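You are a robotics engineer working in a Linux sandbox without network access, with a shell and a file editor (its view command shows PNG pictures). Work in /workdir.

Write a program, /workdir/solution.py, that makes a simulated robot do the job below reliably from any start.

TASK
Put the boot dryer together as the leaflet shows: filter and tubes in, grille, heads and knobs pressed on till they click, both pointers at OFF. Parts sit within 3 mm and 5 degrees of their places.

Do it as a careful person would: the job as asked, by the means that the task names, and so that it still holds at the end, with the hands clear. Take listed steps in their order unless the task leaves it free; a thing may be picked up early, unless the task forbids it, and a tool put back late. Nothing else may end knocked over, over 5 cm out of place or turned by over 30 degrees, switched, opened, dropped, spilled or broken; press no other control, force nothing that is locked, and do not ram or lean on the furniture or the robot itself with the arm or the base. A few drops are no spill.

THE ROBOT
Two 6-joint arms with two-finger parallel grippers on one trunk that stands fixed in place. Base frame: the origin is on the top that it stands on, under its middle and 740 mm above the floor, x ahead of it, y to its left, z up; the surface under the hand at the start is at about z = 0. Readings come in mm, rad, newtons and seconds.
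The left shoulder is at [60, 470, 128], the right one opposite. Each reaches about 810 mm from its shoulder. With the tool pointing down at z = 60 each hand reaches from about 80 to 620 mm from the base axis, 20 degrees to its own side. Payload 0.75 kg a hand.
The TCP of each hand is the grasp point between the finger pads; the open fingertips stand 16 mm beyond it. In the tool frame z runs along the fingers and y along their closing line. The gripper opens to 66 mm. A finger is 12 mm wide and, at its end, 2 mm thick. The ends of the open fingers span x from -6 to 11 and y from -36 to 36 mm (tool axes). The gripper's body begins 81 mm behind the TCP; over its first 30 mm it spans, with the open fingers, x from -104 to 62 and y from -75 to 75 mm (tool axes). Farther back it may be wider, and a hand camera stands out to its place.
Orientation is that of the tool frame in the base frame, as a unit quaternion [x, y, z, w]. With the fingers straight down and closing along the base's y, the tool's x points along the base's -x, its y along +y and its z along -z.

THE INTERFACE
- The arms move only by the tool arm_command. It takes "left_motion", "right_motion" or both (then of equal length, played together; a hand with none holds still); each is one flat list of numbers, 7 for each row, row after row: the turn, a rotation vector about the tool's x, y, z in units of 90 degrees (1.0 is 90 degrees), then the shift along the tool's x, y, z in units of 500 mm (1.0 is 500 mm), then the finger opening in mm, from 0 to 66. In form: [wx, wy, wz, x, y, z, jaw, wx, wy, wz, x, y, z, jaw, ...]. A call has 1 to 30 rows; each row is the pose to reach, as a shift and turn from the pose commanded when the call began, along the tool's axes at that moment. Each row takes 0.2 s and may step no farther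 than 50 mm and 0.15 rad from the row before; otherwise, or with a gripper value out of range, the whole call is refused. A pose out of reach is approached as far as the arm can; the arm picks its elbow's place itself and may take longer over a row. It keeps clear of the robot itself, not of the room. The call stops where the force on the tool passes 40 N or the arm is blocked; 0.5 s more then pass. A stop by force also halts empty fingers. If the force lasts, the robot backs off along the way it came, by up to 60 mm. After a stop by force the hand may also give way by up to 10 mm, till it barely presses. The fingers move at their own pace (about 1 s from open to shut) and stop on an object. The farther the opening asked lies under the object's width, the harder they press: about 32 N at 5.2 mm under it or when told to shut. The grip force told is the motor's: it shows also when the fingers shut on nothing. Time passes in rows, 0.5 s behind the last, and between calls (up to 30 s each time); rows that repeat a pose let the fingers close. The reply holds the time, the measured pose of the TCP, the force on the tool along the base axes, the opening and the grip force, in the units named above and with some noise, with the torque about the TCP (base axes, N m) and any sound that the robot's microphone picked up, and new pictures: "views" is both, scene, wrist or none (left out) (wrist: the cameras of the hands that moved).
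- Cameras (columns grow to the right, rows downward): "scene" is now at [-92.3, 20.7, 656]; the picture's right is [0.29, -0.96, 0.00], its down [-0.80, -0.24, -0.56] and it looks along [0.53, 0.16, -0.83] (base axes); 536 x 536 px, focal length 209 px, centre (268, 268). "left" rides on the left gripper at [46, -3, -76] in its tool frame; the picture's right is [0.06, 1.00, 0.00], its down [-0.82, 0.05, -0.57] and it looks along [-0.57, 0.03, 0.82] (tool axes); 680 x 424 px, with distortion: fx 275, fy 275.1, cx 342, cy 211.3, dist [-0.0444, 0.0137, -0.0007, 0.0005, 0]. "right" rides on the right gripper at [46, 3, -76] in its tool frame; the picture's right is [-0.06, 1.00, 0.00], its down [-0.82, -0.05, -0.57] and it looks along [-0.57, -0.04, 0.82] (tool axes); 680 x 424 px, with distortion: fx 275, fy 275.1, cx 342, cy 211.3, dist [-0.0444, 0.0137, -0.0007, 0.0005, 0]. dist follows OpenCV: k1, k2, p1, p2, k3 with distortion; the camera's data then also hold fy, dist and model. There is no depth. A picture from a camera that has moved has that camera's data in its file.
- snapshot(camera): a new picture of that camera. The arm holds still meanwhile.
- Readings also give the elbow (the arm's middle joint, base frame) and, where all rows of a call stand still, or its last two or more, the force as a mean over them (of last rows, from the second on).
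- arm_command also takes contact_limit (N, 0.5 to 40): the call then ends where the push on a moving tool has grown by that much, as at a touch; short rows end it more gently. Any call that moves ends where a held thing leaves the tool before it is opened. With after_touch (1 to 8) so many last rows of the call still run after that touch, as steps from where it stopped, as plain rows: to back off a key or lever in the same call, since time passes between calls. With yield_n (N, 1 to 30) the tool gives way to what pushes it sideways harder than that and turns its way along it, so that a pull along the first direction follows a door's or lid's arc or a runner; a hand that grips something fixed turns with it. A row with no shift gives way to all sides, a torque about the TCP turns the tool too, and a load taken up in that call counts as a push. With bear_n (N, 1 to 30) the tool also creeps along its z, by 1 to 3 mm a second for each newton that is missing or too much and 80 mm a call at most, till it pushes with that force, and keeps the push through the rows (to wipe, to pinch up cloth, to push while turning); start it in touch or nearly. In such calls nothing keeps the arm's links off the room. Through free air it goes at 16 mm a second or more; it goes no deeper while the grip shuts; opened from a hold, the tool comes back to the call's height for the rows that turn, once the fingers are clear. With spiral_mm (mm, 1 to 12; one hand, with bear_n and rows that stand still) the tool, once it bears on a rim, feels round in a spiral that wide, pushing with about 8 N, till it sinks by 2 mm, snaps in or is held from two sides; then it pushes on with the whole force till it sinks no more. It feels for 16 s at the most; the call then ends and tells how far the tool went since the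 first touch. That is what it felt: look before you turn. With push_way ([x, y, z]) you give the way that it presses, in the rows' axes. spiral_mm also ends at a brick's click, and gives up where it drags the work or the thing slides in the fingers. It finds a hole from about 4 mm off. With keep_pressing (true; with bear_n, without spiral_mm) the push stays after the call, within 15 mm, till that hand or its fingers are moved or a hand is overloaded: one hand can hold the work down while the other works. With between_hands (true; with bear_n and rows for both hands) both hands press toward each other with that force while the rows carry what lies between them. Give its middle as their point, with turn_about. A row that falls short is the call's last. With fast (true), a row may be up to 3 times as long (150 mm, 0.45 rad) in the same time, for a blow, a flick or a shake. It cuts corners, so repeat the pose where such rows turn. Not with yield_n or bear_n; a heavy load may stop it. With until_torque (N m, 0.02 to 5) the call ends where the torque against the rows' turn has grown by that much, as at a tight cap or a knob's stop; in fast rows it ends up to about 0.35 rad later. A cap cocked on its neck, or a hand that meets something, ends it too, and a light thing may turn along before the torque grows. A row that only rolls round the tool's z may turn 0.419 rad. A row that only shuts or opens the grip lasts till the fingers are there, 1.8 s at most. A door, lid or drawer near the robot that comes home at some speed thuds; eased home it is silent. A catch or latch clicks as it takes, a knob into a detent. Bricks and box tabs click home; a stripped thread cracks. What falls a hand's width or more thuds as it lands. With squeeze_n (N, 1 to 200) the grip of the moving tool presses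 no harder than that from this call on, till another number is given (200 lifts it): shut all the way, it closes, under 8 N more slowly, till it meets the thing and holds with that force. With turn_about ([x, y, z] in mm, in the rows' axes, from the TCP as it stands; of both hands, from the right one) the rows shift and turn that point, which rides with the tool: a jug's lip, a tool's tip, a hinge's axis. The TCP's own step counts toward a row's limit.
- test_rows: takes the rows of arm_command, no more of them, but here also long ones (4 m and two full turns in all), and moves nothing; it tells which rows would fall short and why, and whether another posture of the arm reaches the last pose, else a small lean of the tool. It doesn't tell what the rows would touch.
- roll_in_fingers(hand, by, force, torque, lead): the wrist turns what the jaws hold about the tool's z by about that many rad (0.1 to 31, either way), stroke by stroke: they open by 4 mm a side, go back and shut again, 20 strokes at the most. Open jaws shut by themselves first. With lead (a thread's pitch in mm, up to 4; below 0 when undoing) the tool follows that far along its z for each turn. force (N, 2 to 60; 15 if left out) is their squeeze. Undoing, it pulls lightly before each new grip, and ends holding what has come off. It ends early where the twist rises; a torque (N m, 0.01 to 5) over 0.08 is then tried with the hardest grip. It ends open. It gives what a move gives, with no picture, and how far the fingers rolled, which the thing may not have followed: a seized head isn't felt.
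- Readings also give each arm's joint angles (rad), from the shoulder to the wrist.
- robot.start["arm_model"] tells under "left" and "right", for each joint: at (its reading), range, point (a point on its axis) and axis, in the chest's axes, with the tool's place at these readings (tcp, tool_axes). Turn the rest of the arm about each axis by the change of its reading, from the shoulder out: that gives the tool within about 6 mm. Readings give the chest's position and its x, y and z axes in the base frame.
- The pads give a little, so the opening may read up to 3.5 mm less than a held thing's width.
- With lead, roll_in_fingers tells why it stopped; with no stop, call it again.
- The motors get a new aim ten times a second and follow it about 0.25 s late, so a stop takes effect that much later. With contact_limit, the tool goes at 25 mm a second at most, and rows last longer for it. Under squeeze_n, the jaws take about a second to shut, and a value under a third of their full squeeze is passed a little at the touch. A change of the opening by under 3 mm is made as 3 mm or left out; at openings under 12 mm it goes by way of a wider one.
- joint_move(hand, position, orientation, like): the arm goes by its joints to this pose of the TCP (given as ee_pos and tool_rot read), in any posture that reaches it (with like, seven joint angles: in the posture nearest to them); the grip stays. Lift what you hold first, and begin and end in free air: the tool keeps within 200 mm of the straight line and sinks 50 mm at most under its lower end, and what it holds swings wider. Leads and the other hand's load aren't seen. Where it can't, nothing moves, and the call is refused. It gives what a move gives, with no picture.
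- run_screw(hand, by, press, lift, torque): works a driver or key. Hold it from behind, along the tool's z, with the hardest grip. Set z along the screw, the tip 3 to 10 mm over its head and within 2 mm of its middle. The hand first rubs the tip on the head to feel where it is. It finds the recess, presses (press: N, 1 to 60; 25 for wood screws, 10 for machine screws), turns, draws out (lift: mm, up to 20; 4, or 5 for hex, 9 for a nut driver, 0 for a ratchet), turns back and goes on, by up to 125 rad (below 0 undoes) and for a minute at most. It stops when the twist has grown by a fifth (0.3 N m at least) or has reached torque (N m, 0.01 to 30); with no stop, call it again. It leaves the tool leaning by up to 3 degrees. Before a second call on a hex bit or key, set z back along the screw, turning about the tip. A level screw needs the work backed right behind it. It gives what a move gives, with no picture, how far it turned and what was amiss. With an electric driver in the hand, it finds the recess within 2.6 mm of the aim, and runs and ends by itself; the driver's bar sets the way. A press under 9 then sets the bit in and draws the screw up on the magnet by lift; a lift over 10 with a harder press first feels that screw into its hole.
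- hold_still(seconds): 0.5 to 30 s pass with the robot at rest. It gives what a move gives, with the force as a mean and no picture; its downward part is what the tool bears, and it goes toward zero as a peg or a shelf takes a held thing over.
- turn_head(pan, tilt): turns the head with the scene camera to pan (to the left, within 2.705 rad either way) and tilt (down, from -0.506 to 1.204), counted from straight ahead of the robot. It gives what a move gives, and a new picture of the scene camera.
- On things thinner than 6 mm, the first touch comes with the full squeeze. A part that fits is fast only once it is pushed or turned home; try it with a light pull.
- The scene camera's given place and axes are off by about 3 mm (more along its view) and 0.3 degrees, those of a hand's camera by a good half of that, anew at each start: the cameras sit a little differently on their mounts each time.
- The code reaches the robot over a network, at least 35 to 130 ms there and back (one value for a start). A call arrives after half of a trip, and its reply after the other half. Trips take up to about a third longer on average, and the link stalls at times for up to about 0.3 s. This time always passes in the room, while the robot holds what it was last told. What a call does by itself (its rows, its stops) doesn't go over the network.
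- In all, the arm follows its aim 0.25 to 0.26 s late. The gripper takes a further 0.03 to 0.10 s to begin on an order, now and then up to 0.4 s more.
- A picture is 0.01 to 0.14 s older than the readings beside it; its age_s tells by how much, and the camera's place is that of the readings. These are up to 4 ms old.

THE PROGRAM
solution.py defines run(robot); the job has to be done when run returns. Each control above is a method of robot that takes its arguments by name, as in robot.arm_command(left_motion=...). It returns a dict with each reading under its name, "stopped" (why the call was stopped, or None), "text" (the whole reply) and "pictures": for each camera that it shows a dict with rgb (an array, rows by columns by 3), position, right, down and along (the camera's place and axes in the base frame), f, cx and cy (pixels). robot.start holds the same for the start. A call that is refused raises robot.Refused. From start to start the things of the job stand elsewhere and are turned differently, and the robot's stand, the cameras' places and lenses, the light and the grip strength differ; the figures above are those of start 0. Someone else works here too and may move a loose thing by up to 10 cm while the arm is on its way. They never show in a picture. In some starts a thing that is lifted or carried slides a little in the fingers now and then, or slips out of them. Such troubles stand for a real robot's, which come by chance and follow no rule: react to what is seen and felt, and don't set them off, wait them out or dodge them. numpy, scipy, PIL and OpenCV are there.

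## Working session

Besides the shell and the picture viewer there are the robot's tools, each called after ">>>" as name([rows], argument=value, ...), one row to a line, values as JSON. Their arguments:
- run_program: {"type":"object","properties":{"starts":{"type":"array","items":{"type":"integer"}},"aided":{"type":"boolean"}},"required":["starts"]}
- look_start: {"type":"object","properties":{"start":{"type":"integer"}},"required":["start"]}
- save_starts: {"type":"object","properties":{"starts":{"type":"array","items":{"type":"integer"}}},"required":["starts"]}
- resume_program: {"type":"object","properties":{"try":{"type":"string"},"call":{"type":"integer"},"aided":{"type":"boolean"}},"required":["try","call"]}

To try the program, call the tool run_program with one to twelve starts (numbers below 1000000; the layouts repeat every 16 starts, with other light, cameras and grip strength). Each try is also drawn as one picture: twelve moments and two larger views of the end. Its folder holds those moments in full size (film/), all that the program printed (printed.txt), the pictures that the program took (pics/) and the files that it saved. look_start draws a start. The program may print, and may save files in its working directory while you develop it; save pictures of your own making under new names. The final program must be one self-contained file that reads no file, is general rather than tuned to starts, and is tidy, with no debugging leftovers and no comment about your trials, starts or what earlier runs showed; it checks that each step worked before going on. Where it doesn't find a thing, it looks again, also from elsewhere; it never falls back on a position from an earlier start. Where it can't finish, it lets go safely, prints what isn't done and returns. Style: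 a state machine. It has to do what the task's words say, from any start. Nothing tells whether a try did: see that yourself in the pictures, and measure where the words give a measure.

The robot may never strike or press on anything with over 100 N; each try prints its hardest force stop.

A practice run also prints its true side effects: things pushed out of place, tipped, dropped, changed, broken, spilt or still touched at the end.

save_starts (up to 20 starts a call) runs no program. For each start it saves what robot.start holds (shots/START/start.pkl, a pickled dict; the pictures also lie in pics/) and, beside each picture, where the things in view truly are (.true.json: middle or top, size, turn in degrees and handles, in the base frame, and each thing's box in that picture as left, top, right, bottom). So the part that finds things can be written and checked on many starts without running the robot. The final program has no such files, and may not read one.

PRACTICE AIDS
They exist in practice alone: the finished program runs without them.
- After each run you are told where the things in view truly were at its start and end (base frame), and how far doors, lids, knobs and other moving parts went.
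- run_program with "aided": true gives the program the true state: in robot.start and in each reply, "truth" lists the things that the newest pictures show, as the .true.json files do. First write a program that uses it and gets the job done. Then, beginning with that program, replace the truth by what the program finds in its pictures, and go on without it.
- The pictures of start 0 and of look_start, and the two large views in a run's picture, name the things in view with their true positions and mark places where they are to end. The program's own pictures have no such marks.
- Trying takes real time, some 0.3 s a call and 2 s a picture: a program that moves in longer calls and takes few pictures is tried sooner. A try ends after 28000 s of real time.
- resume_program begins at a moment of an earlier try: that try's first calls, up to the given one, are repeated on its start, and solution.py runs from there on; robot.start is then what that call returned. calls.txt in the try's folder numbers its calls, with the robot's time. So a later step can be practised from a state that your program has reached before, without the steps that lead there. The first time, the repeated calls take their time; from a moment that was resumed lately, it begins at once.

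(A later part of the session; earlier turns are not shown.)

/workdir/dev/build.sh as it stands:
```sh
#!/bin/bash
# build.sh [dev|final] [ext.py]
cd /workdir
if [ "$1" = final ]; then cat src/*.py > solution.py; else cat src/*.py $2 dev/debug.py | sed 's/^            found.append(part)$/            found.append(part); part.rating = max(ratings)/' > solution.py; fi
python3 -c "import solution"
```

```bash
cd /workdir && cat src/g_bench.py; ls dev
```

```text
# ---------------------------------------------------------------- what is on the table

@dataclass(eq=False)
class Step:
    """A part to be put in: its seat on its host, and how far above the seat it first meets the host."""
    kind: Kind
    seat: np.ndarray
    entry: float
    below: "Step" = None
    part: Thing = None
    sits: np.ndarray = None


def leaflet_steps():
    deck = HOUSING.DECK
    glove_tubes = [Step(GLOVE_TUBE, shift(x, 3, deck), 22) for x in (-124, 124)]
    boot_tubes = [Step(BOOT_TUBE, shift(x, 43, deck), 22) for x in (-60, 60)]
    return [Step(FILTER, shift(0, -38, deck), 12), Step(GRILLE, shift(0, -38, deck), 12),
            Step(HEAT_KNOB, shift(-68, -48, deck), 15), Step(TIMER_KNOB, shift(68, -48, deck), 15),
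            *glove_tubes, *boot_tubes,
            *[Step(GLOVE_HEAD, shift(z=GLOVE_TUBE.belly[1]), 15.6, tube) for tube in glove_tubes],
            *[Step(BOOT_HEAD, shift(z=BOOT_TUBE.belly[1]), 15.8, tube) for tube in boot_tubes]]


def ball_points(balls):
    balls = np.array(balls, float)
    return (balls[:, None, :3] + balls[:, None, 3:] * unit(grid(*[(-1, 0, 1)] * 3))).reshape(-1, 3)


class Bench:
    """What is known of the things on the table, kept up to date from the pictures."""
    SURE, LIKELY = 1.15, 0.95

    def __init__(self, robot, arms, calibration):
        self.robot, self.arms, self.calibration = robot, arms, calibration
        self.steps = leaflet_steps()
        self.missing = [step.kind for step in self.steps]
        self.things = []
        self.dryer = self.leaflet = self.held = None

    @property
    def loose(self):
        placed_already = [self.dryer, self.leaflet, self.held] + [step.part for step in self.steps]
        return [thing for thing in self.things if thing not in placed_already]

    def host(self, step):
        return step.below.part if step.below else self.dryer

    def goal(self, step):
        return self.host(step).pose @ step.seat

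    def follow_dryer(self):
        for step in self.steps:
            if step.part:
                step.part.pose = self.goal(step) @ step.sits

    def join(self, step):
        """Makes one part, and one step, of a head and the tube that it has been pressed on."""
        self.things.remove(step.part)
        self.steps.remove(step)
        step.below.kind = step.below.part.kind = CAPPED[step.below.kind]

    def lose(self, part):
        self.things.remove(part)
        self.missing.append(part.kind)
        for step in self.steps:
            if step.part is part:
                step.part = None

    def mask_robot(self, view, looking=None):
        post = [(*POST[1] * share, 21) for share in np.linspace(0, 0.85, 8)]
        pieces = [circle(0, 0, 56, 0)[:, :3], ball_points(post)]
        for arm in self.arms:
            x, y, _ = shoulder = arm.kinematics.shoulder
            pieces += [np.vstack([circle(x, y, radius, z)[:, :3] for radius, z in ((118, 0), (118, 14), (80, 120))]),
                       grid([x - 250, x - 60], [y - 70, y + 70], [0, 40])]
            elbow, wrist, tool = arm.kinematics.frames(arm.kinematics.solve(arm.pose))
            pieces.append(ball_points([(*shoulder, 50), (*elbow[:3, 3], 90)]))
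            if arm is not looking:
                hand = hand_balls(arm.gap)
                hand = np.c_[apply(tool, hand[:, :3]), np.maximum(hand[:, 3], 4) + 8]
                fore = [(*elbow[:3, 3], 55), (*wrist[:3, 3], 55)]
                pieces += [ball_points(balls) for balls in (fore, hand[:10], hand[10:20], hand[20:])]
        for piece in pieces:
            view.covered |= view.hull(piece)
        return view

    def scene(self):
        return self.mask_robot(View(self.robot.snapshot(camera="scene")["pictures"]["scene"]))

    def dryer_stayed(self, view):
        """False if the picture shows that the dryer isn't where it is thought to be."""
        view.blockers = self.things
        fit = fit_thing(view, self.dryer, spread(3, 3, 0.1, 0.001, 0.001, 0.012))
        return not fit or fit.count < 80 or (fit.matched > 0.55 and np.linalg.norm(fit.twist[:2]) < 7)

    def find_fixtures(self, view):
        """Looks for the dryer and the leaflet where they aren't known or have moved; tells whether both are known."""
        if not self.dryer:
            pose = Finder(view, []).find_dryer(PartSearch.MIDDLE, PartSearch.REACH, np.arange(0, 360, 8) * DEG)
            if pose is None:
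                return False
            self.dryer = Thing(HOUSING, pose)
            self.things.append(self.dryer)
            self.calibration.watch("dryer", self.dryer, spread(1, 1, 0.1, 0.001, 0.001, 0.006))
        elif not self.dryer_stayed(view):
            before = self.dryer.pose
            pose = Finder(view, []).find_dryer(before[:2, 3], 160, heading(before) + np.arange(-48, 49, 8) * DEG)
            if pose is None:
                return False
            self.dryer.pose = pose
            self.calibration.watch("dryer", self.dryer, spread(2.5, 2.5, 0.1, 0.001, 0.001, 0.012))
            self.follow_dryer()
        if not self.leaflet:
            pose = Finder(view, [self.dryer]).find_leaflet(self.dryer.pose[:2, 3], 400)
            if pose is None:
                return False
            self.leaflet = Thing(LEAFLET, pose)
            self.things.append(self.leaflet)
        return True

    def shows(self, view, part):
        """False if the picture shows that the part isn't where it is thought to be."""
        finder = Finder(view, [thing for thing in self.things if thing is not part])
        finder.taken, core = cv2.dilate(finder.taken, None), spine(part.kind, part.pose)
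        likeness = view.lookup(cv2.dilate(finder.maps[part.kind.colour], None), view.project(core))
        if (likeness[finder.sharpness(core) > 0] > 0.3).all():
            return True
        fit = refine_pose(view, part, doubt_about(part, 2, 0.02), np.zeros(6))
        return bool(fit) and fit.matched > 0.55

    def review(self, view):
        """Counts the parts that have gone from their places as missing."""
        finder = Finder(view, [self.dryer])
        gone = [step.part for step in self.steps if step.part and step.kind.tube and finder.vacant(self.goal(step))]
        for part in gone + [part for part in self.loose if not self.shows(view, part)]:
            self.lose(part)

    def search(self, views, least):
        """Looks for the missing parts, and again with what has been found out of the way."""
        seats = [(step.kind, self.goal(step)) for step in self.steps if self.host(step) and not step.part]
        found = PartSearch(views, self.things, seats).find(self.missing, least) if self.missing else []
        for part in found:
            self.missing.remove(part.kind)
            self.things.append(part)
        if found:
            self.search(views, least)

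    def observe(self, arm, view, slot):
        """Corrects the arm's errors and a watched thing's pose by a picture from the hand.

        It tells whether the thing shows in its place, and gives None if too little of that place is in view.
        """
        view.blockers, view.pose = self.things, arm.pose @ arm.mount
        jacobian, expected = self.calibration.expectation(arm, slot)
        fit = fit_thing(view, self.calibration.watched[slot], expected)
        if not fit or fit.count < 40:
            return None
        if fit.matched < 0.5:
            return False
        self.calibration.update(jacobian, expected, fit)
        view.pose = arm.pose @ arm.mount
        return True


arr.py
audit.py
bench.py
blown.py
bright.py
build.sh
checktest.py
clicks.py
crop.py
debug.py
deck.py
deck2.py
drops.py
e1.py
e2.py
e3.py
e4.py
e5.py
e6.py
e_ends.py
e_hand.py
e_keepout.py
e_keepout2.py
endcheck.py
endpics.py
ext459.py
extA.py
extB.py
falseacc.py
firsttest.py
fliptest.py
freeze.py
frozen_047_start459_557.pkl
geo.py
geo2.py
handview.py
headtilt.py
jump.py
jumps.py
keepout.py
keepout2.py
kin.py
lint.py
load.py
looktest.py
masktest.py
mont.py
moves.py
nearmiss.py
over.py
plantest.py
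plantest2.py
pushes.py
refit.py
rel.py
rel_exp.py
rel_make.py
release.py
rep.py
rise.py
routeall.py
routetest.py
sab.py
searchtest.py
shapefit.py
showtest.py
slides.py
slidetest.py
still.py
sub.py
sum.sh
surveytest.py
sync.py
thaw.py
tr.sh
trail.py
tubeh.py
vactest.py
xlib.py
```

```bash
cd /workdir && ls runs/068_start526/pics | tail -40; cat dev/mont.py | head -30; cat dev/thaw.py dev/freeze.py | head -80
```

```text
140_scene.json
140_scene.png
142_left.json
142_left.png
150_left.json
150_left.png
154_left.json
154_left.png
158_left.json
158_left.png
174_left.json
174_left.png
176_scene.json
176_scene.png
179_left.json
179_left.png
180_scene.json
180_scene.png
183_left.json
183_left.png
184_scene.json
184_scene.png
186_left.json
186_left.png
195_left.json
195_left.png
201_scene.json
201_scene.png
202_scene.json
202_scene.png
203_scene.json
203_scene.png
204_scene.json
204_scene.png
205_scene.json
205_scene.png
206_scene.json
206_scene.png
207_scene.json
207_scene.png
import sys, cv2, numpy as np
# usage: mont.py out cols scale rot files...
out, cols, sc, rot = sys.argv[1], int(sys.argv[2]), float(sys.argv[3]), int(sys.argv[4])
ims = []
for f in sys.argv[5:]:
    crop = None
    if ':' in f:
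        f, c = f.split(':'); crop = [int(v) for v in c.split(',')]
    im = cv2.imread(f)
    if crop: im = im[crop[1]:crop[3], crop[0]:crop[2]]
    if rot: im = im[::-1, ::-1]
    im = cv2.resize(im, None, fx=sc, fy=sc, interpolation=cv2.INTER_CUBIC if sc > 1 else cv2.INTER_AREA)
    cv2.putText(im, f.split('/')[-1][:-4], (3, 12), 0, 0.45, (255, 0, 255), 1)
    ims.append(im)
H = max(i.shape[0] for i in ims); W = max(i.shape[1] for i in ims)
rows = -(-len(ims) // cols); M = np.zeros((rows * H, cols * W, 3), np.uint8)
for k, i in enumerate(ims): M[k // cols * H:k // cols * H + i.shape[0], k % cols * W:k % cols * W + i.shape[1]] = i
cv2.imwrite(out, M)

import pickle as _pickle
def _thaw(self, robot):
    kinds = {k.name: k for k in globals().values() if isinstance(k, Kind) or k is HOUSING or k is LEAFLET}
    class U(_pickle.Unpickler):
        def persistent_load(s, i): return robot if i == 'robot' else kinds[i[5:]]
        def find_class(s, mod, name): return globals()[name] if mod == 'frozen' else super().find_class(mod, name)
    self.__dict__.update(U(open(THAW[0], 'rb')).load().__dict__)
    Job.stow = lambda j: getattr(j, THAW[1])
Job.__init__ = _thaw
"""freeze.py RUN CALL STATE: replays a dev run's own solution.py offline and pickles the Job at that state's entry."""
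import sys, os, pickle, types, tempfile
sys.path.insert(0, '/workdir/dev')
from load import *
R = Run(sys.argv[1]); N = int(sys.argv[2]); os.chdir(tempfile.mkdtemp())
m = types.ModuleType('frozen'); sys.modules['frozen'] = m; exec(open(R.dir + '/solution.py').read(), m.__dict__)
def full(n):
    r = dict(R.log[n][2])
    if r.get('pictures'): r['pictures'] = {c: R.picture(n, c)[1] for c in r['pictures']}
    return r
class Robot:
    start = full(0); n = 0
    class Refused(Exception): pass
    def __getattr__(s, name):
        def call(**kw):
            s.n += 1; a, k, _ = R.log[s.n]
            assert a == name and all(np.allclose(k[x], kw[x], atol=2e-3) for x in k if 'motion' in x), (s.n, a, name)
            return full(s.n)
        return call
class P(pickle.Pickler):
    def persistent_id(s, o):
        if o is m._R: return 'robot'
        if isinstance(o, m.Kind) or o is m.HOUSING or o is m.LEAFLET: return 'kind ' + o.name
f = getattr(m.Job, sys.argv[3])
def stop(j):
    if m._R.n >= N:
        P(open(f'/tmp/frozen_{sys.argv[1]}_{m._R.n}.pkl', 'wb')).dump(j); print('frozen at', m._R.n); os._exit(0)
    return f(j)
stop.__name__ = f.__name__; setattr(m.Job, sys.argv[3], stop)
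m.run(Robot())
```

```bash
cd /workdir && P=runs/068_start526/pics; python3 dev/mont.py /tmp/a.png 2 1.0 0 $P/179_left.png $P/183_left.png $P/186_left.png $P/195_left.png; cat $P/195_left.json | head -50 | tr -d '\n ' ; echo; cat $P/186_left.json | tr -d '\n '
```

```text
{"position":[150.0,-55.9,131.2],"right":[0.9759,0.2152,-0.035],"down":[0.1803,-0.7065,0.6844],"along":[0.1225,-0.6743,-0.7282],"f":275.0,"cx":342.0,"cy":211.3,"fy":275.1,"dist":[-0.0444,0.0137,-0.0007,0.0005,0],"model":"radial","age_s":0.027}
{"position":[150.3,-49.8,128.5],"right":[0.9762,0.2153,-0.0274],"down":[0.1733,-0.6971,0.6958],"along":[0.1306,-0.6839,-0.7177],"f":275.0,"cx":342.0,"cy":211.3,"fy":275.1,"dist":[-0.0444,0.0137,-0.0007,0.0005,0],"model":"radial","age_s":0.017}
```

View /tmp/a.png

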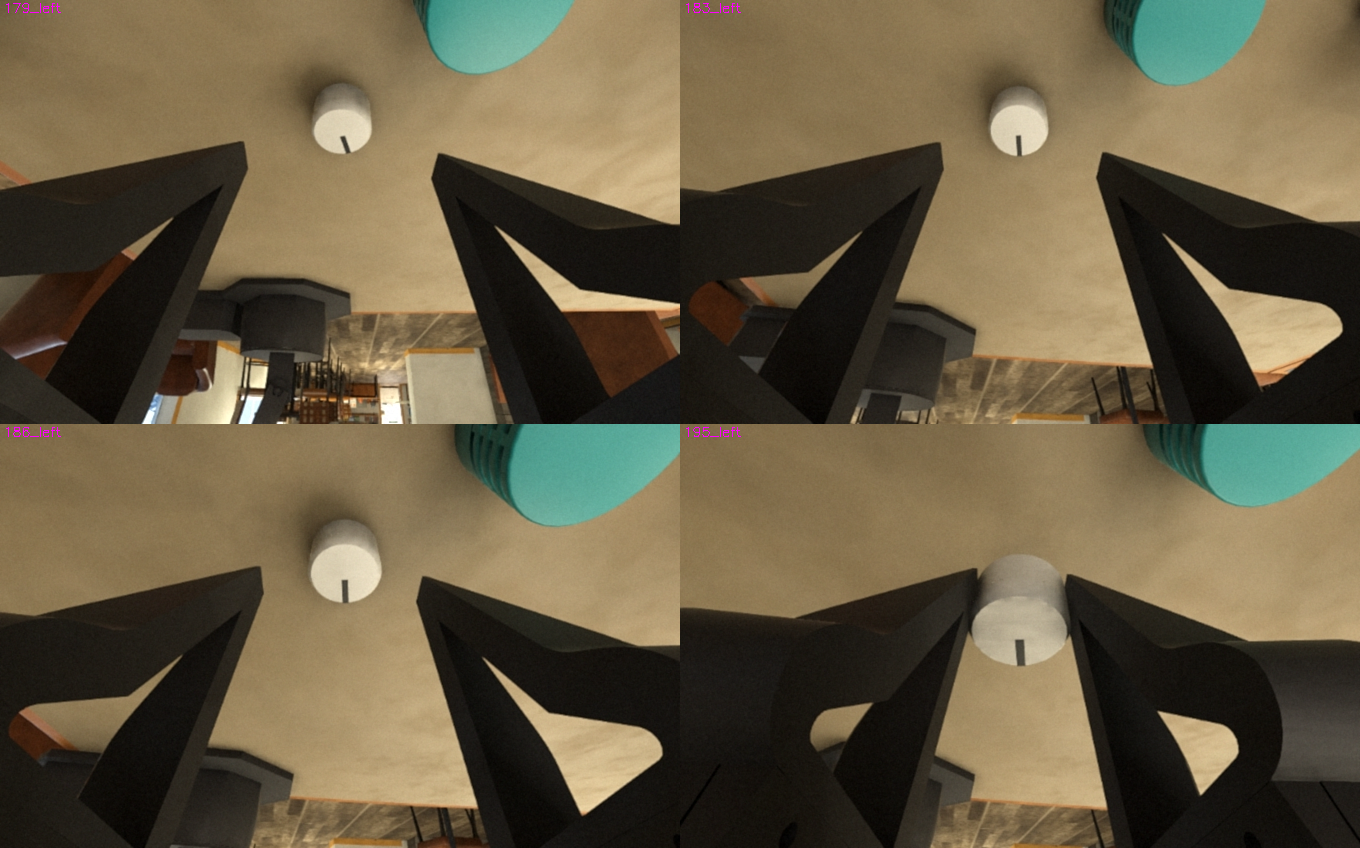

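```bash
cd /workdir && dev/build.sh dev && cat dev/debug.py && cat dev/load.py
```

```text
# ================= development wrapper =================
import pickle as _pk, os as _os, time as _time
np.set_printoptions(precision=1, suppress=True, linewidth=200)
_LOG = open('trace.txt', 'w') if __name__ != 'solution' or not _os.path.exists('dev') else None
_print = print
def log(*a): _print(*a, file=_LOG, flush=True)
def print(*a): log('!!', *a); _print(f'#{_R.n}', *a)
class _Rec:
    def __init__(s, robot):
        s._r = robot; s.start = robot.start; s.Refused = robot.Refused; s.log = [('start', {}, s._strip(robot.start))]; s.n = 0; s.truth = robot.start.get('truth'); s.clock = 0
    def _strip(s, r):
        r = dict(r)
        if 'pictures' in r: r['pictures'] = {c: {k: (v if k != 'rgb' else int(np.asarray(v)[::7, ::7].astype(int).sum())) for k, v in p.items()} for c, p in r['pictures'].items()}
        return r
    def __getattr__(s, name):
        def call(**kw):
            r = getattr(s._r, name)(**kw); s.n += 1; s.log.append((name, kw, s._strip(r)))
            s.truth = r.get('truth', s.truth); s.clock = r.get('clock', s.clock)
            if name != 'snapshot':
                extra = [l for l in r['text'].split('\n') if not l.startswith(('clock', 'left_', 'right_', 'chest', 'head pan', 'left joints allow', 'right joints allow'))]
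                if extra or r['stopped']: log(f'   #{s.n} t={s.clock} {name}', {k: v for k, v in kw.items() if 'motion' not in k}, '|', ' / '.join(extra)[:300])
            return r
        return call
_R = None
_fit_thing = fit_thing
def fit_thing(view, thing, covariance):
    f = _fit_thing(view, thing, covariance)
    if f: log(f'   #{_R.n} fit{"" if view.size[0] == 680 else "-scene"} {thing.kind.name}: m={f.matched:.2f} n={f.count} s={f.score:.2f} d={f.twist[:3]} {np.degrees(f.twist[3:])}')
    else: log(f'   #{_R.n} fit {thing.kind.name}: none')
    _R.fits.append((_R.n, thing.kind.name, thing.pose.copy(), covariance, view.pose.copy(), [(o.kind.name, o.pose.copy()) for o in view.blockers if o is not thing], f and dict(vars(f))))
    return f
def _tr(p):
    c = apply(p.pose, (0, 0, p.kind.height / 2)); T = [o for o in (_R.truth or []) if o['name'] == p.kind.name]
    if not T: return ''
    o = min(T, key=lambda o: np.linalg.norm(o['centre'] - c)); return f" truth {o['centre']} yaw {o['yaw']} tilt {o['tilt']}"
def _desc(p): return f"{p.kind.name}@{apply(p.pose, (0, 0, p.kind.height / 2))} lean {lean(p.pose) / DEG:.0f} yaw {heading(p.pose) / DEG:.1f}"
def _wrap(cls, name, after=None, before=None):
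    f = getattr(cls, name)
    def g(self, *a, **k):
        if before: before(self, *a, **k)
        r = f(self, *a, **k)
        if after: after(self, r, *a, **k)
        return r
    g.__name__ = name; setattr(cls, name, g)
def _state(name):
    def before(j):
        log(f'#{_R.n} t={_R.clock} cpu={_time.process_time():.0f} {name.upper()}' + (f' {j.arm.side} {_desc(j.part)} tilt {180 - lean(j.tool) / DEG:.0f} aside={j.aside is not None}' if name == 'approach' else ''))
        _R.states.append((_R.n, name, [(t.kind.name, t.pose.copy()) for t in j.bench.things]))
    _wrap(Job, name, before=before)
for _n in 'stow survey calibrate search choose inspect approach take lift carry align press stroke release twist verify check_over tamp put_aside follow_slip recover give_up'.split(): _state(_n)
_wrap(PartSearch, 'find', lambda s, r, kinds, least: log(f'   #{_R.n} search', [k.name for k in kinds] if len(kinds) < 5 else len(kinds), least, *[f'\n      {_desc(p)} r={p.rating:.2f}{_tr(p)}' for p in r]))
_wrap(Bench, 'lose', lambda s, r, p: log('   lost', _desc(p)))
_wrap(Arm, 'settle', lambda s, r, pose, point, *a, **k: log('   settled', apply(s.pose, point) - apply(pose, point), np.degrees(to_twist(s.pose @ inverse(pose))[3:]), f'#{_R.n}'))
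_wrap(Arm, 'push', lambda s, r, pose, trail, force: log(f'   #{_R.n} push {force:.0f} h={s.pose[2, 3] - _J.over(0)[2, 3]:.1f} off', apply(s.pose, _J.grip[:3, 3])[:2] - apply(pose, _J.grip[:3, 3])[:2], 'F', s.force, 'gap', s.gap))
_wrap(Job, 'look_in_hand', lambda j, r: log('   pads in part', apply(inverse(j.grip), PAD * UP), 'gap', j.arm.gap, _desc(j.part), _tr(j.part)))
_wrap(Job, 'verify', lambda j, r: log('   RESULT', _desc(j.part), 'rel', (inverse(j.bench.goal(j.step)) @ j.part.pose)[:3, 3], r.__name__, f'turn {heading(inverse(j.bench.goal(j.step)) @ j.part.pose) / DEG:.1f}', _tr(j.part)))
_wrap(Job, 'check_tube', before=lambda j, step, seen: log('   CHECK', seen, _desc(step.part), 'rel', (inverse(j.bench.goal(step)) @ step.part.pose)[:3, 3], f'lean {lean(step.part.pose) / DEG:.1f}'))
def run(robot):
    global _R, _J
    _R = _Rec(robot); _R.fits = []; _R.states = []
    try: _J = Job(_R); _J.run()
    except Exception:
        import traceback; log(traceback.format_exc()); raise
    finally: _pk.dump((_R.log, _R.fits), open('log.pkl', 'wb')); _pk.dump(_R.states, open('states.pkl', 'wb')); _print(f'calls {_R.n} cpu {_time.process_time():.0f}')
import sys, pickle, glob, os, importlib.util, numpy as np, cv2
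np.set_printoptions(precision=2, suppress=True, linewidth=200)
def core():
    src = ''.join(open(f).read() for f in sorted(glob.glob('/workdir/src/*.py')))
    open('/tmp/core.py', 'w').write(src)
    spec = importlib.util.spec_from_file_location('core', '/tmp/core.py'); m = importlib.util.module_from_spec(spec); sys.modules['core'] = m; spec.loader.exec_module(m); return m
class Run:
    def __init__(s, name):
        s.dir = glob.glob(f'/workdir/runs/{name}*')[0] if not os.path.isdir(f'/workdir/runs/{name}') else f'/workdir/runs/{name}'
        s.log, s.fits = pickle.load(open(s.dir + '/log.pkl', 'rb')); s.files = {}
        left = {c: sorted(glob.glob(f'{s.dir}/pics/*_{c}.png'), key=lambda f: int(os.path.basename(f).split('_')[0])) for c in ('left', 'right', 'scene')}
        for n, (name, kw, r) in enumerate(s.log):
            for c in r.get('pictures', {}):
                if left[c]: s.files[n, c] = left[c].pop(0)
        s.root = s
        if (0, 'left') not in s.files or (0, 'right') not in s.files:
            s.root = Run(os.path.basename(sorted(glob.glob('/workdir/runs/*_' + s.dir.split('_')[-1]))[0]))
    def picture(s, n, c=None):
        if n == 0 and s.root is not s: return s.root.picture(0, c)
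        P = s.log[n][2]['pictures']; c = c or list(P)[0]
        rgb = cv2.imread(s.files[n, c])[..., ::-1]
        assert int(rgb[::7, ::7].astype(int).sum()) == P[c]['rgb'], (n, c, s.files[n, c])
        return c, {**P[c], 'rgb': rgb}
    def reply(s, n):
        while 'clock' not in s.log[n][2]: n -= 1
        return s.log[n][2]
    def view(s, m, n, pose=None):
        c, p = s.picture(n); v = m.View(p)
        if c != 'scene':
            st = s.root.log[0][2]; T = m.make_pose(m.Rotation.from_quat(st[c + '_tool_rot']).as_matrix(), st[c + '_ee_pos'])
            v.mount = m.inverse(T) @ m.View(s.picture(0, c)[1]).pose; v.gap = s.reply(n)[c + '_finger_gap']; v.cover_fingers(v.mount, v.gap)
        if pose is not None: v.pose = pose
        return v
import json
def shot(i):
    st = pickle.load(open(f'/workdir/shots/{i}/start.pkl', 'rb')); T = json.load(open(f'/workdir/shots/{i}/pics/000_scene.true.json'))
    return st, (T if isinstance(T, list) else T.get('things', T))
SHOTS = sorted(int(os.path.basename(d)) for d in glob.glob('/workdir/shots/*'))
```

>>> run_program(starts=[526])

```text
start 526: the program ran to its end; ended at 923 s after 625 calls; force stops 0; side effects: none; picture: runs/069_start526/film.png
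truly, at the start (base frame, mm): dryer base middle [400.0, 113.0, 44.0], turned -91.0 degrees; air filter middle [146.0, 269.0, 11.0], turned -97.0 degrees; boot tube middle [339.0, 413.0, 83.0], turned 56.0 degrees; boot tube middle [449.0, 338.0, 83.0], turned 1.0 degrees; glove tube middle [271.0, 383.0, 55.0], turned 73.0 degrees; glove tube middle [227.0, 198.0, 55.0], turned 58.0 degrees; filter grille middle [256.0, 80.0, 14.0], turned 88.0 degrees; heat knob middle [98.0, -40.0, 11.0], turned 77.0 degrees; timer knob middle [165.0, -117.0, 11.0], turned -167.0 degrees; boot head middle [78.0, 184.0, 25.0], turned -8.0 degrees; boot head middle [35.0, 273.0, 25.0], turned -93.0 degrees; glove head middle [214.0, -53.0, 23.0], turned 14.0 degrees; glove head middle [124.0, 84.0, 23.0], turned -157.0 degrees
truly, at the end (base frame, mm): dryer base middle [400.0, 113.0, 44.0], turned -91.0 degrees; boot tube middle [444.0, 52.0, 149.0], turned 47.0 degrees; boot tube middle [447.0, 172.0, 149.0], turned -19.0 degrees; glove tube middle [407.0, 237.0, 121.0], turned 2.0 degrees; glove tube middle [403.0, -11.0, 121.0], turned 70.0 degrees; filter grille middle [364.0, 114.0, 80.0], turned 58.0 degrees; heat knob middle [355.0, 182.0, 77.0], turned -93.0 degrees; timer knob middle [353.0, 46.0, 77.0], turned -91.0 degrees; boot head middle [444.0, 52.0, 240.0], turned 135.0 degrees; boot head middle [447.0, 172.0, 240.0], turned 80.0 degrees; glove head middle [407.0, 237.0, 183.0], turned 54.0 degrees; glove head middle [403.0, -11.0, 183.0], turned 150.0 degrees
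#625 The boot dryer is put together.
calls 625 cpu 58
```

```bash
cd /workdir && grep -n "timer knob" runs/069_start526/trace.txt | head -50; grep -n "LIFT\|TAKE" runs/069_start526/trace.txt | head
```

```text
9:      timer knob@[ 166.6 -118.6   10.2] lean 0 yaw 0.0 r=1.55 
172:#150 t=233.6 cpu=16 APPROACH left timer knob@[ 166.6 -118.6   10.2] lean 0 yaw 0.0 tilt 20 aside=False
173:   #153 fit timer knob: m=0.82 n=176 s=0.41 d=[1.1 1.5 0.4] [0.3 0.2 0. ]
176:#154 t=244.2 cpu=17 APPROACH left timer knob@[ 167.7 -117.3   10.4] lean 0 yaw -167.1 tilt 10 aside=False
177:   #156 fit timer knob: m=0.76 n=175 s=0.40 d=[0.2 0.  0.1] [-0.3 -0.  -0. ]
180:   #159 fit timer knob: m=0.81 n=175 s=0.41 d=[-0.2 -0.3  0.1] [-0.3 -0.1 -0. ]
184:   #165 fit timer knob: m=0.78 n=89 s=0.35 d=[ 1.5 -1.4  0.8] [-0.7  0.1 -0. ]
185:   #165 fit timer knob: m=0.78 n=90 s=0.37 d=[ 1.5 -1.5  0.9] [-0.8  0.1 -0.1]
186:   pads in part [-1.7 -0.4 10.1] gap 30.4 timer knob@[ 166.7 -118.9   48.5] lean 2 yaw -166.8 
188:   #167 fit timer knob: m=0.85 n=91 s=0.45 d=[ 0.1 -0.1  0.2] [ 0.  -0.1 -0. ]
189:   #167 fit timer knob: m=0.85 n=92 s=0.45 d=[ 0.1 -0.2  0.2] [ 0.  -0.2 -0. ]
190:   pads in part [-1.8 -0.3  9.9] gap 30.4 timer knob@[391.2  92.2 141.1] lean 0 yaw -91.4 
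193:   #170 fit timer knob: m=0.77 n=90 s=0.40 d=[-0.1  0.1  0. ] [0.2 0.1 0. ]
194:   #170 fit timer knob: m=0.77 n=90 s=0.41 d=[-0.1  0.2 -0. ] [0.3 0.2 0. ]
195:   pads in part [-1.7 -0.4  9.9] gap 30.4 timer knob@[355.   45.7 104.9] lean 1 yaw -91.4 
225:   #203 fit timer knob: m=0.74 n=176 s=0.38 d=[ 0.  -0.1  0.6] [-1.4 -0.1 -0. ]
226:   RESULT timer knob@[354.6  46.7  76.8] lean 1 yaw -94.3 rel [ 0.  -0.1  0.6] survey turn -3.1 
231:#206 t=308.6 cpu=19 APPROACH right timer knob@[354.5  46.7  76.3] lean 0 yaw -94.3 tilt 20 aside=False
232:   #209 fit timer knob: m=0.84 n=176 s=0.44 d=[-1.1 -0.1 -0.1] [-0.2 -0.6 -0. ]
235:   #212 fit timer knob: m=0.88 n=176 s=0.44 d=[ 0.  -0.2  0.5] [-0.1 -0.3 -0. ]
239:   #218 fit timer knob: m=0.81 n=93 s=0.43 d=[1.9 0.8 0.2] [-0.7 -0.4 -0. ]
240:   #218 fit timer knob: m=0.80 n=93 s=0.45 d=[2.  0.7 0.3] [-0.9 -0.3 -0. ]
241:   pads in part [-1.4 -1.2 15.2] gap 30.8 timer knob@[354.   47.2  77.1] lean 1 yaw -94.1 
243:   #220 fit timer knob: m=0.83 n=94 s=0.46 d=[ 0.  -0.1  0.1] [-0.2  0.1  0. ]
244:   #220 fit timer knob: m=0.83 n=94 s=0.46 d=[ 0.  -0.1  0.1] [-0.4  0.3  0. ]
245:   pads in part [-1.5 -1.2 15.1] gap 30.8 timer knob@[353.9  47.2  77.1] lean 1 yaw -91.8 
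247:   #222 fit timer knob: m=0.84 n=94 s=0.47 d=[-0. -0.  0.] [-0.1  0.1  0. ]
248:   #222 fit timer knob: m=0.83 n=94 s=0.47 d=[-0.  -0.1  0. ] [-0.2  0.1  0. ]
249:   pads in part [-1.5 -1.2 15. ] gap 30.8 timer knob@[354.3  47.1  77.1] lean 1 yaw -90.1 
253:   #226 fit timer knob: m=0.85 n=176 s=0.48 d=[ 0.4 -0.2  0.7] [-0.8 -1.3 -0. ]
254:   RESULT timer knob@[354.4  46.7  76.9] lean 1 yaw -89.8 rel [ 0.4 -0.2  0.7] survey turn 1.4 
32:#23 t=60.0 cpu=10 TAKE
36:#29 t=67.2 cpu=10 LIFT
81:#67 t=121.7 cpu=12 TAKE
85:#75 t=130.7 cpu=12 LIFT
127:#108 t=176.9 cpu=14 TAKE
131:#115 t=184.6 cpu=14 LIFT
179:#157 t=246.5 cpu=17 TAKE
183:#163 t=253.5 cpu=17 LIFT
234:#210 t=317.7 cpu=19 TAKE
262:#232 t=348.1 cpu=21 TAKE
```

```bash
cd /workdir && sed -n 78,234p src/c_vision.py
```

```text
def in_sight(view, thing, points):
    """Which of the points, given in the base frame, no other known thing hides."""
    clear = np.ones(len(points), bool)
    for other in view.blockers:
        if other is not thing:
            local = inverse(other.pose)
            own, eye = apply(local, points), apply(local, view.pose[:3, 3])
            clear &= ~hidden_by(other.kind.solids, own, eye, 1.0)
            if other.kind is HOUSING:
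                clear &= ~HOUSING.hides(own, eye)
    return clear


class Outline:
    """The visible edges of a thing at a trial pose, as they fall into a picture."""

    def __init__(self, view, thing, pose):
        local = inverse(view.pose) @ pose
        eye = inverse(local)[:3, 3]
        edges = thing.kind.edges(eye)
        edges = edges[~hidden_by(thing.kind.solids, edges[:, :3], eye, -0.05)]
        pixels = view.pixels(apply(local, edges[:, :3]))
        edges = edges[view.shows(pixels) & in_sight(view, thing, apply(pose, edges[:, :3]))]
        points = edges[:, :3]
        self.pixels = view.pixels(apply(local, points))

        def flow(directions):
            return (view.pixels(apply(local, points + 0.01 * directions)) - self.pixels) / 0.01

        self.along = unit(flow(edges[:, 3:6]))
        self.normal = self.along[:, ::-1] * (-1, 1)
        self.polarity = np.sign((flow(edges[:, 6:]) * self.normal).sum(1))
        self.flow = np.stack([flow(axis) for axis in np.eye(3)]
                             + [flow(np.cross(axis, points) / 100) * 100 for axis in np.eye(3)], -1)

    def strength(self, steps):
        """How strong an edge of the expected sort each colour step across the outline is."""
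        polarity = self.polarity.reshape((-1,) + (1,) * (steps.ndim - 2))
        return np.where(polarity == 0, np.sqrt((steps ** 2).mean(-1)), np.maximum(polarity * steps.mean(-1), 0))

    def profiles(self, view, reach):
        """The edge strength on a short line across each sample, in half pixels."""
        offsets = np.arange(-reach - 1, reach + 1.1, 0.5)
        line = self.pixels[:, None] + self.normal[:, None] * offsets[:, None]
        colours = sum(view.sample(view.rgb, line + aside * self.along[:, None]) for aside in (-1, 0, 1)) / 3
        strength = self.strength(colours[:, 2:] - colours[:, :-2])
        return offsets[1:-1], strength * view.shows(line[:, 1:-1])


@dataclass
class Fit:
    """Count is the number of outline samples that tell something, and matched their share that lies on edges."""
    twist: np.ndarray
    covariance: np.ndarray
    matched: float
    count: int
    score: float


def rough_poses(view, thing, covariance):
    """A few twists within the uncertainty that lay the thing's outline on edges of the picture."""
    outline = Outline(view, thing, thing.pose)
    if len(outline.pixels) < 12:
        return []
    root = np.linalg.cholesky(covariance)
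    doubt = np.sqrt(((outline.flow @ root) ** 2).sum((1, 2)).mean())
    starts = [np.zeros(6)]
    if doubt < 2:
        return starts
    smooth = cv2.GaussianBlur(view.rgb, (0, 0), min(2.2, 0.7 + doubt / 8))
    slopes = [cv2.Sobel(smooth, -1, *order) / 8 * (view.covered == 0)[..., None] for order in ((1, 0), (0, 1))]
    random = np.random.default_rng(0)

    def rate(draws):
        pixels = outline.pixels[:, None] + np.einsum("nij,kj->nki", outline.flow, draws @ root.T)
        steps = sum(view.lookup(slopes[i], pixels) * outline.normal[:, i, None, None] for i in (0, 1))
        strength = outline.strength(steps)
        return (strength / (strength + 2.5)).mean(0) - 0.002 * (draws ** 2).sum(1)

    draws = random.normal(size=(int(min(5000, 400 + 12 * doubt ** 2)), 6)) * 1.4
    rating = rate(draws)
    for _ in range(3):
        best = draws[rating.argmax()]
        for scale in (4, 2):
            near = best + random.normal(size=(120, 6)) * min(0.7, scale / doubt)
            near[0] = best
            best = near[rate(near).argmax()]
        starts.append(root @ best)
        apart = np.abs(outline.flow[::6] @ root @ (draws - best).T).max(1).mean(0)
        rating[apart < 4] = -1
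    return starts


def refine_pose(view, thing, covariance, twist):
    prior = inverse(covariance)
    for width in (2.5, 1.2, 0.7):
        outline = Outline(view, thing, thing.pose @ from_twist(twist))
        count = len(outline.pixels)
        if count < 12:
            return None
        offsets, strength = outline.profiles(view, math.ceil(2.5 * width))
        before, middle, after = strength[:, :-2], strength[:, 1:-1], strength[:, 2:]
        peaks = np.where((middle >= before) & (middle > after) & (middle > 1.5), middle / (middle + 5), 0)
        places = offsets[1:-1] + 0.25 * (before - after) / np.minimum(before - 2 * middle + after, -1e-6)
        jacobian = np.einsum("ni,nij->nj", outline.normal, outline.flow)
        step, rows = np.zeros(6), np.arange(count)
        for _ in range(5):
            misses = np.where(peaks > 0, places, 99) - (jacobian @ step)[:, None]
            support = peaks / (1 + (misses / width) ** 2) ** 2
            chosen = support.argmax(1)
            weight, miss = support[rows, chosen], misses[rows, chosen]
            information = jacobian.T @ (jacobian * weight[:, None])
            step += np.linalg.solve(information + prior, jacobian.T @ (weight * miss) - prior @ (twist + step))
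        twist = to_twist(from_twist(twist) @ from_twist(step))
    found = (np.abs(miss) < 0.8) & (peaks[rows, chosen] > 0.3)
    burnt_out = ~found & (view.lookup(view.rgb, outline.pixels).min(-1) > GLARE)
    telling = count - round(0.75 * burnt_out.sum())
    score = (weight.sum() - 0.5 * twist @ prior @ twist) / (count + 20)
    return Fit(twist, inverse(information + prior), float(found.sum() / telling), telling, score)


def fit_thing(view, thing, covariance):
    """The twist that takes the thing's pose to where the picture shows it, or None if it is out of view."""
    fits = [refine_pose(view, thing, covariance, start) for start in rough_poses(view, thing, covariance)]
    return max((fit for fit in fits if fit), key=lambda fit: fit.score, default=None)


def right_way_round(view, part):
    """By how many edge samples the picture speaks for the part's ends being as they are thought, and not swapped."""
    view = copy.copy(view)
    view.blockers = [thing for thing in view.blockers if thing is not part]
    fits = [refine_pose(view, Thing(Marked(part.kind), pose), spread(1, 1, 1, 0.01, 0.01, 0.001), np.zeros(6))
            for pose in (part.pose, part.pose @ part.kind.flip)]
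    return np.subtract(*[(fit.matched - 0.5) * fit.count if fit else 0.0 for fit in fits])


def pointer_angle(view, knob):
    """The way that the stripe on a knob points, in the knob's frame, or None if it doesn't show."""
    def green(angles, along, across):
        points = np.c_[grid(along, across), np.full(len(along) * len(across), knob.kind.height + 0.4)]
        pixels = view.project(apply(knob.pose, points @ spin(2, -angles)[:, :3, :3]))
        return view.sample(view.rgb, pixels)[..., 1] * (1 if knob.kind.colour == "red" else -1)

    if unit(apply(inverse(knob.pose), view.pose[:3, 3]) - knob.kind.height * UP)[2] < math.sin(18 * DEG):
        return None
    angles, along, across = np.arange(0, 360, 2) * DEG, np.linspace(5.5, 13, 12), np.linspace(-3.5, 3.5, 29)
    rays = green(angles, along, [-1, 0, 1]).mean(1)
    plain, angle = np.median(rays), angles[rays.argmax()]
    if rays.max() - plain < 20:
        return None
    stripe = green(np.array([angle]), along, across).reshape(len(along), -1) - plain
    weight = np.maximum(stripe - 0.4 * stripe.max(1, keepdims=True), 1e-6)
    return angle + math.atan(np.polyfit(along, weight @ across / weight.sum(1), 1)[0])
```

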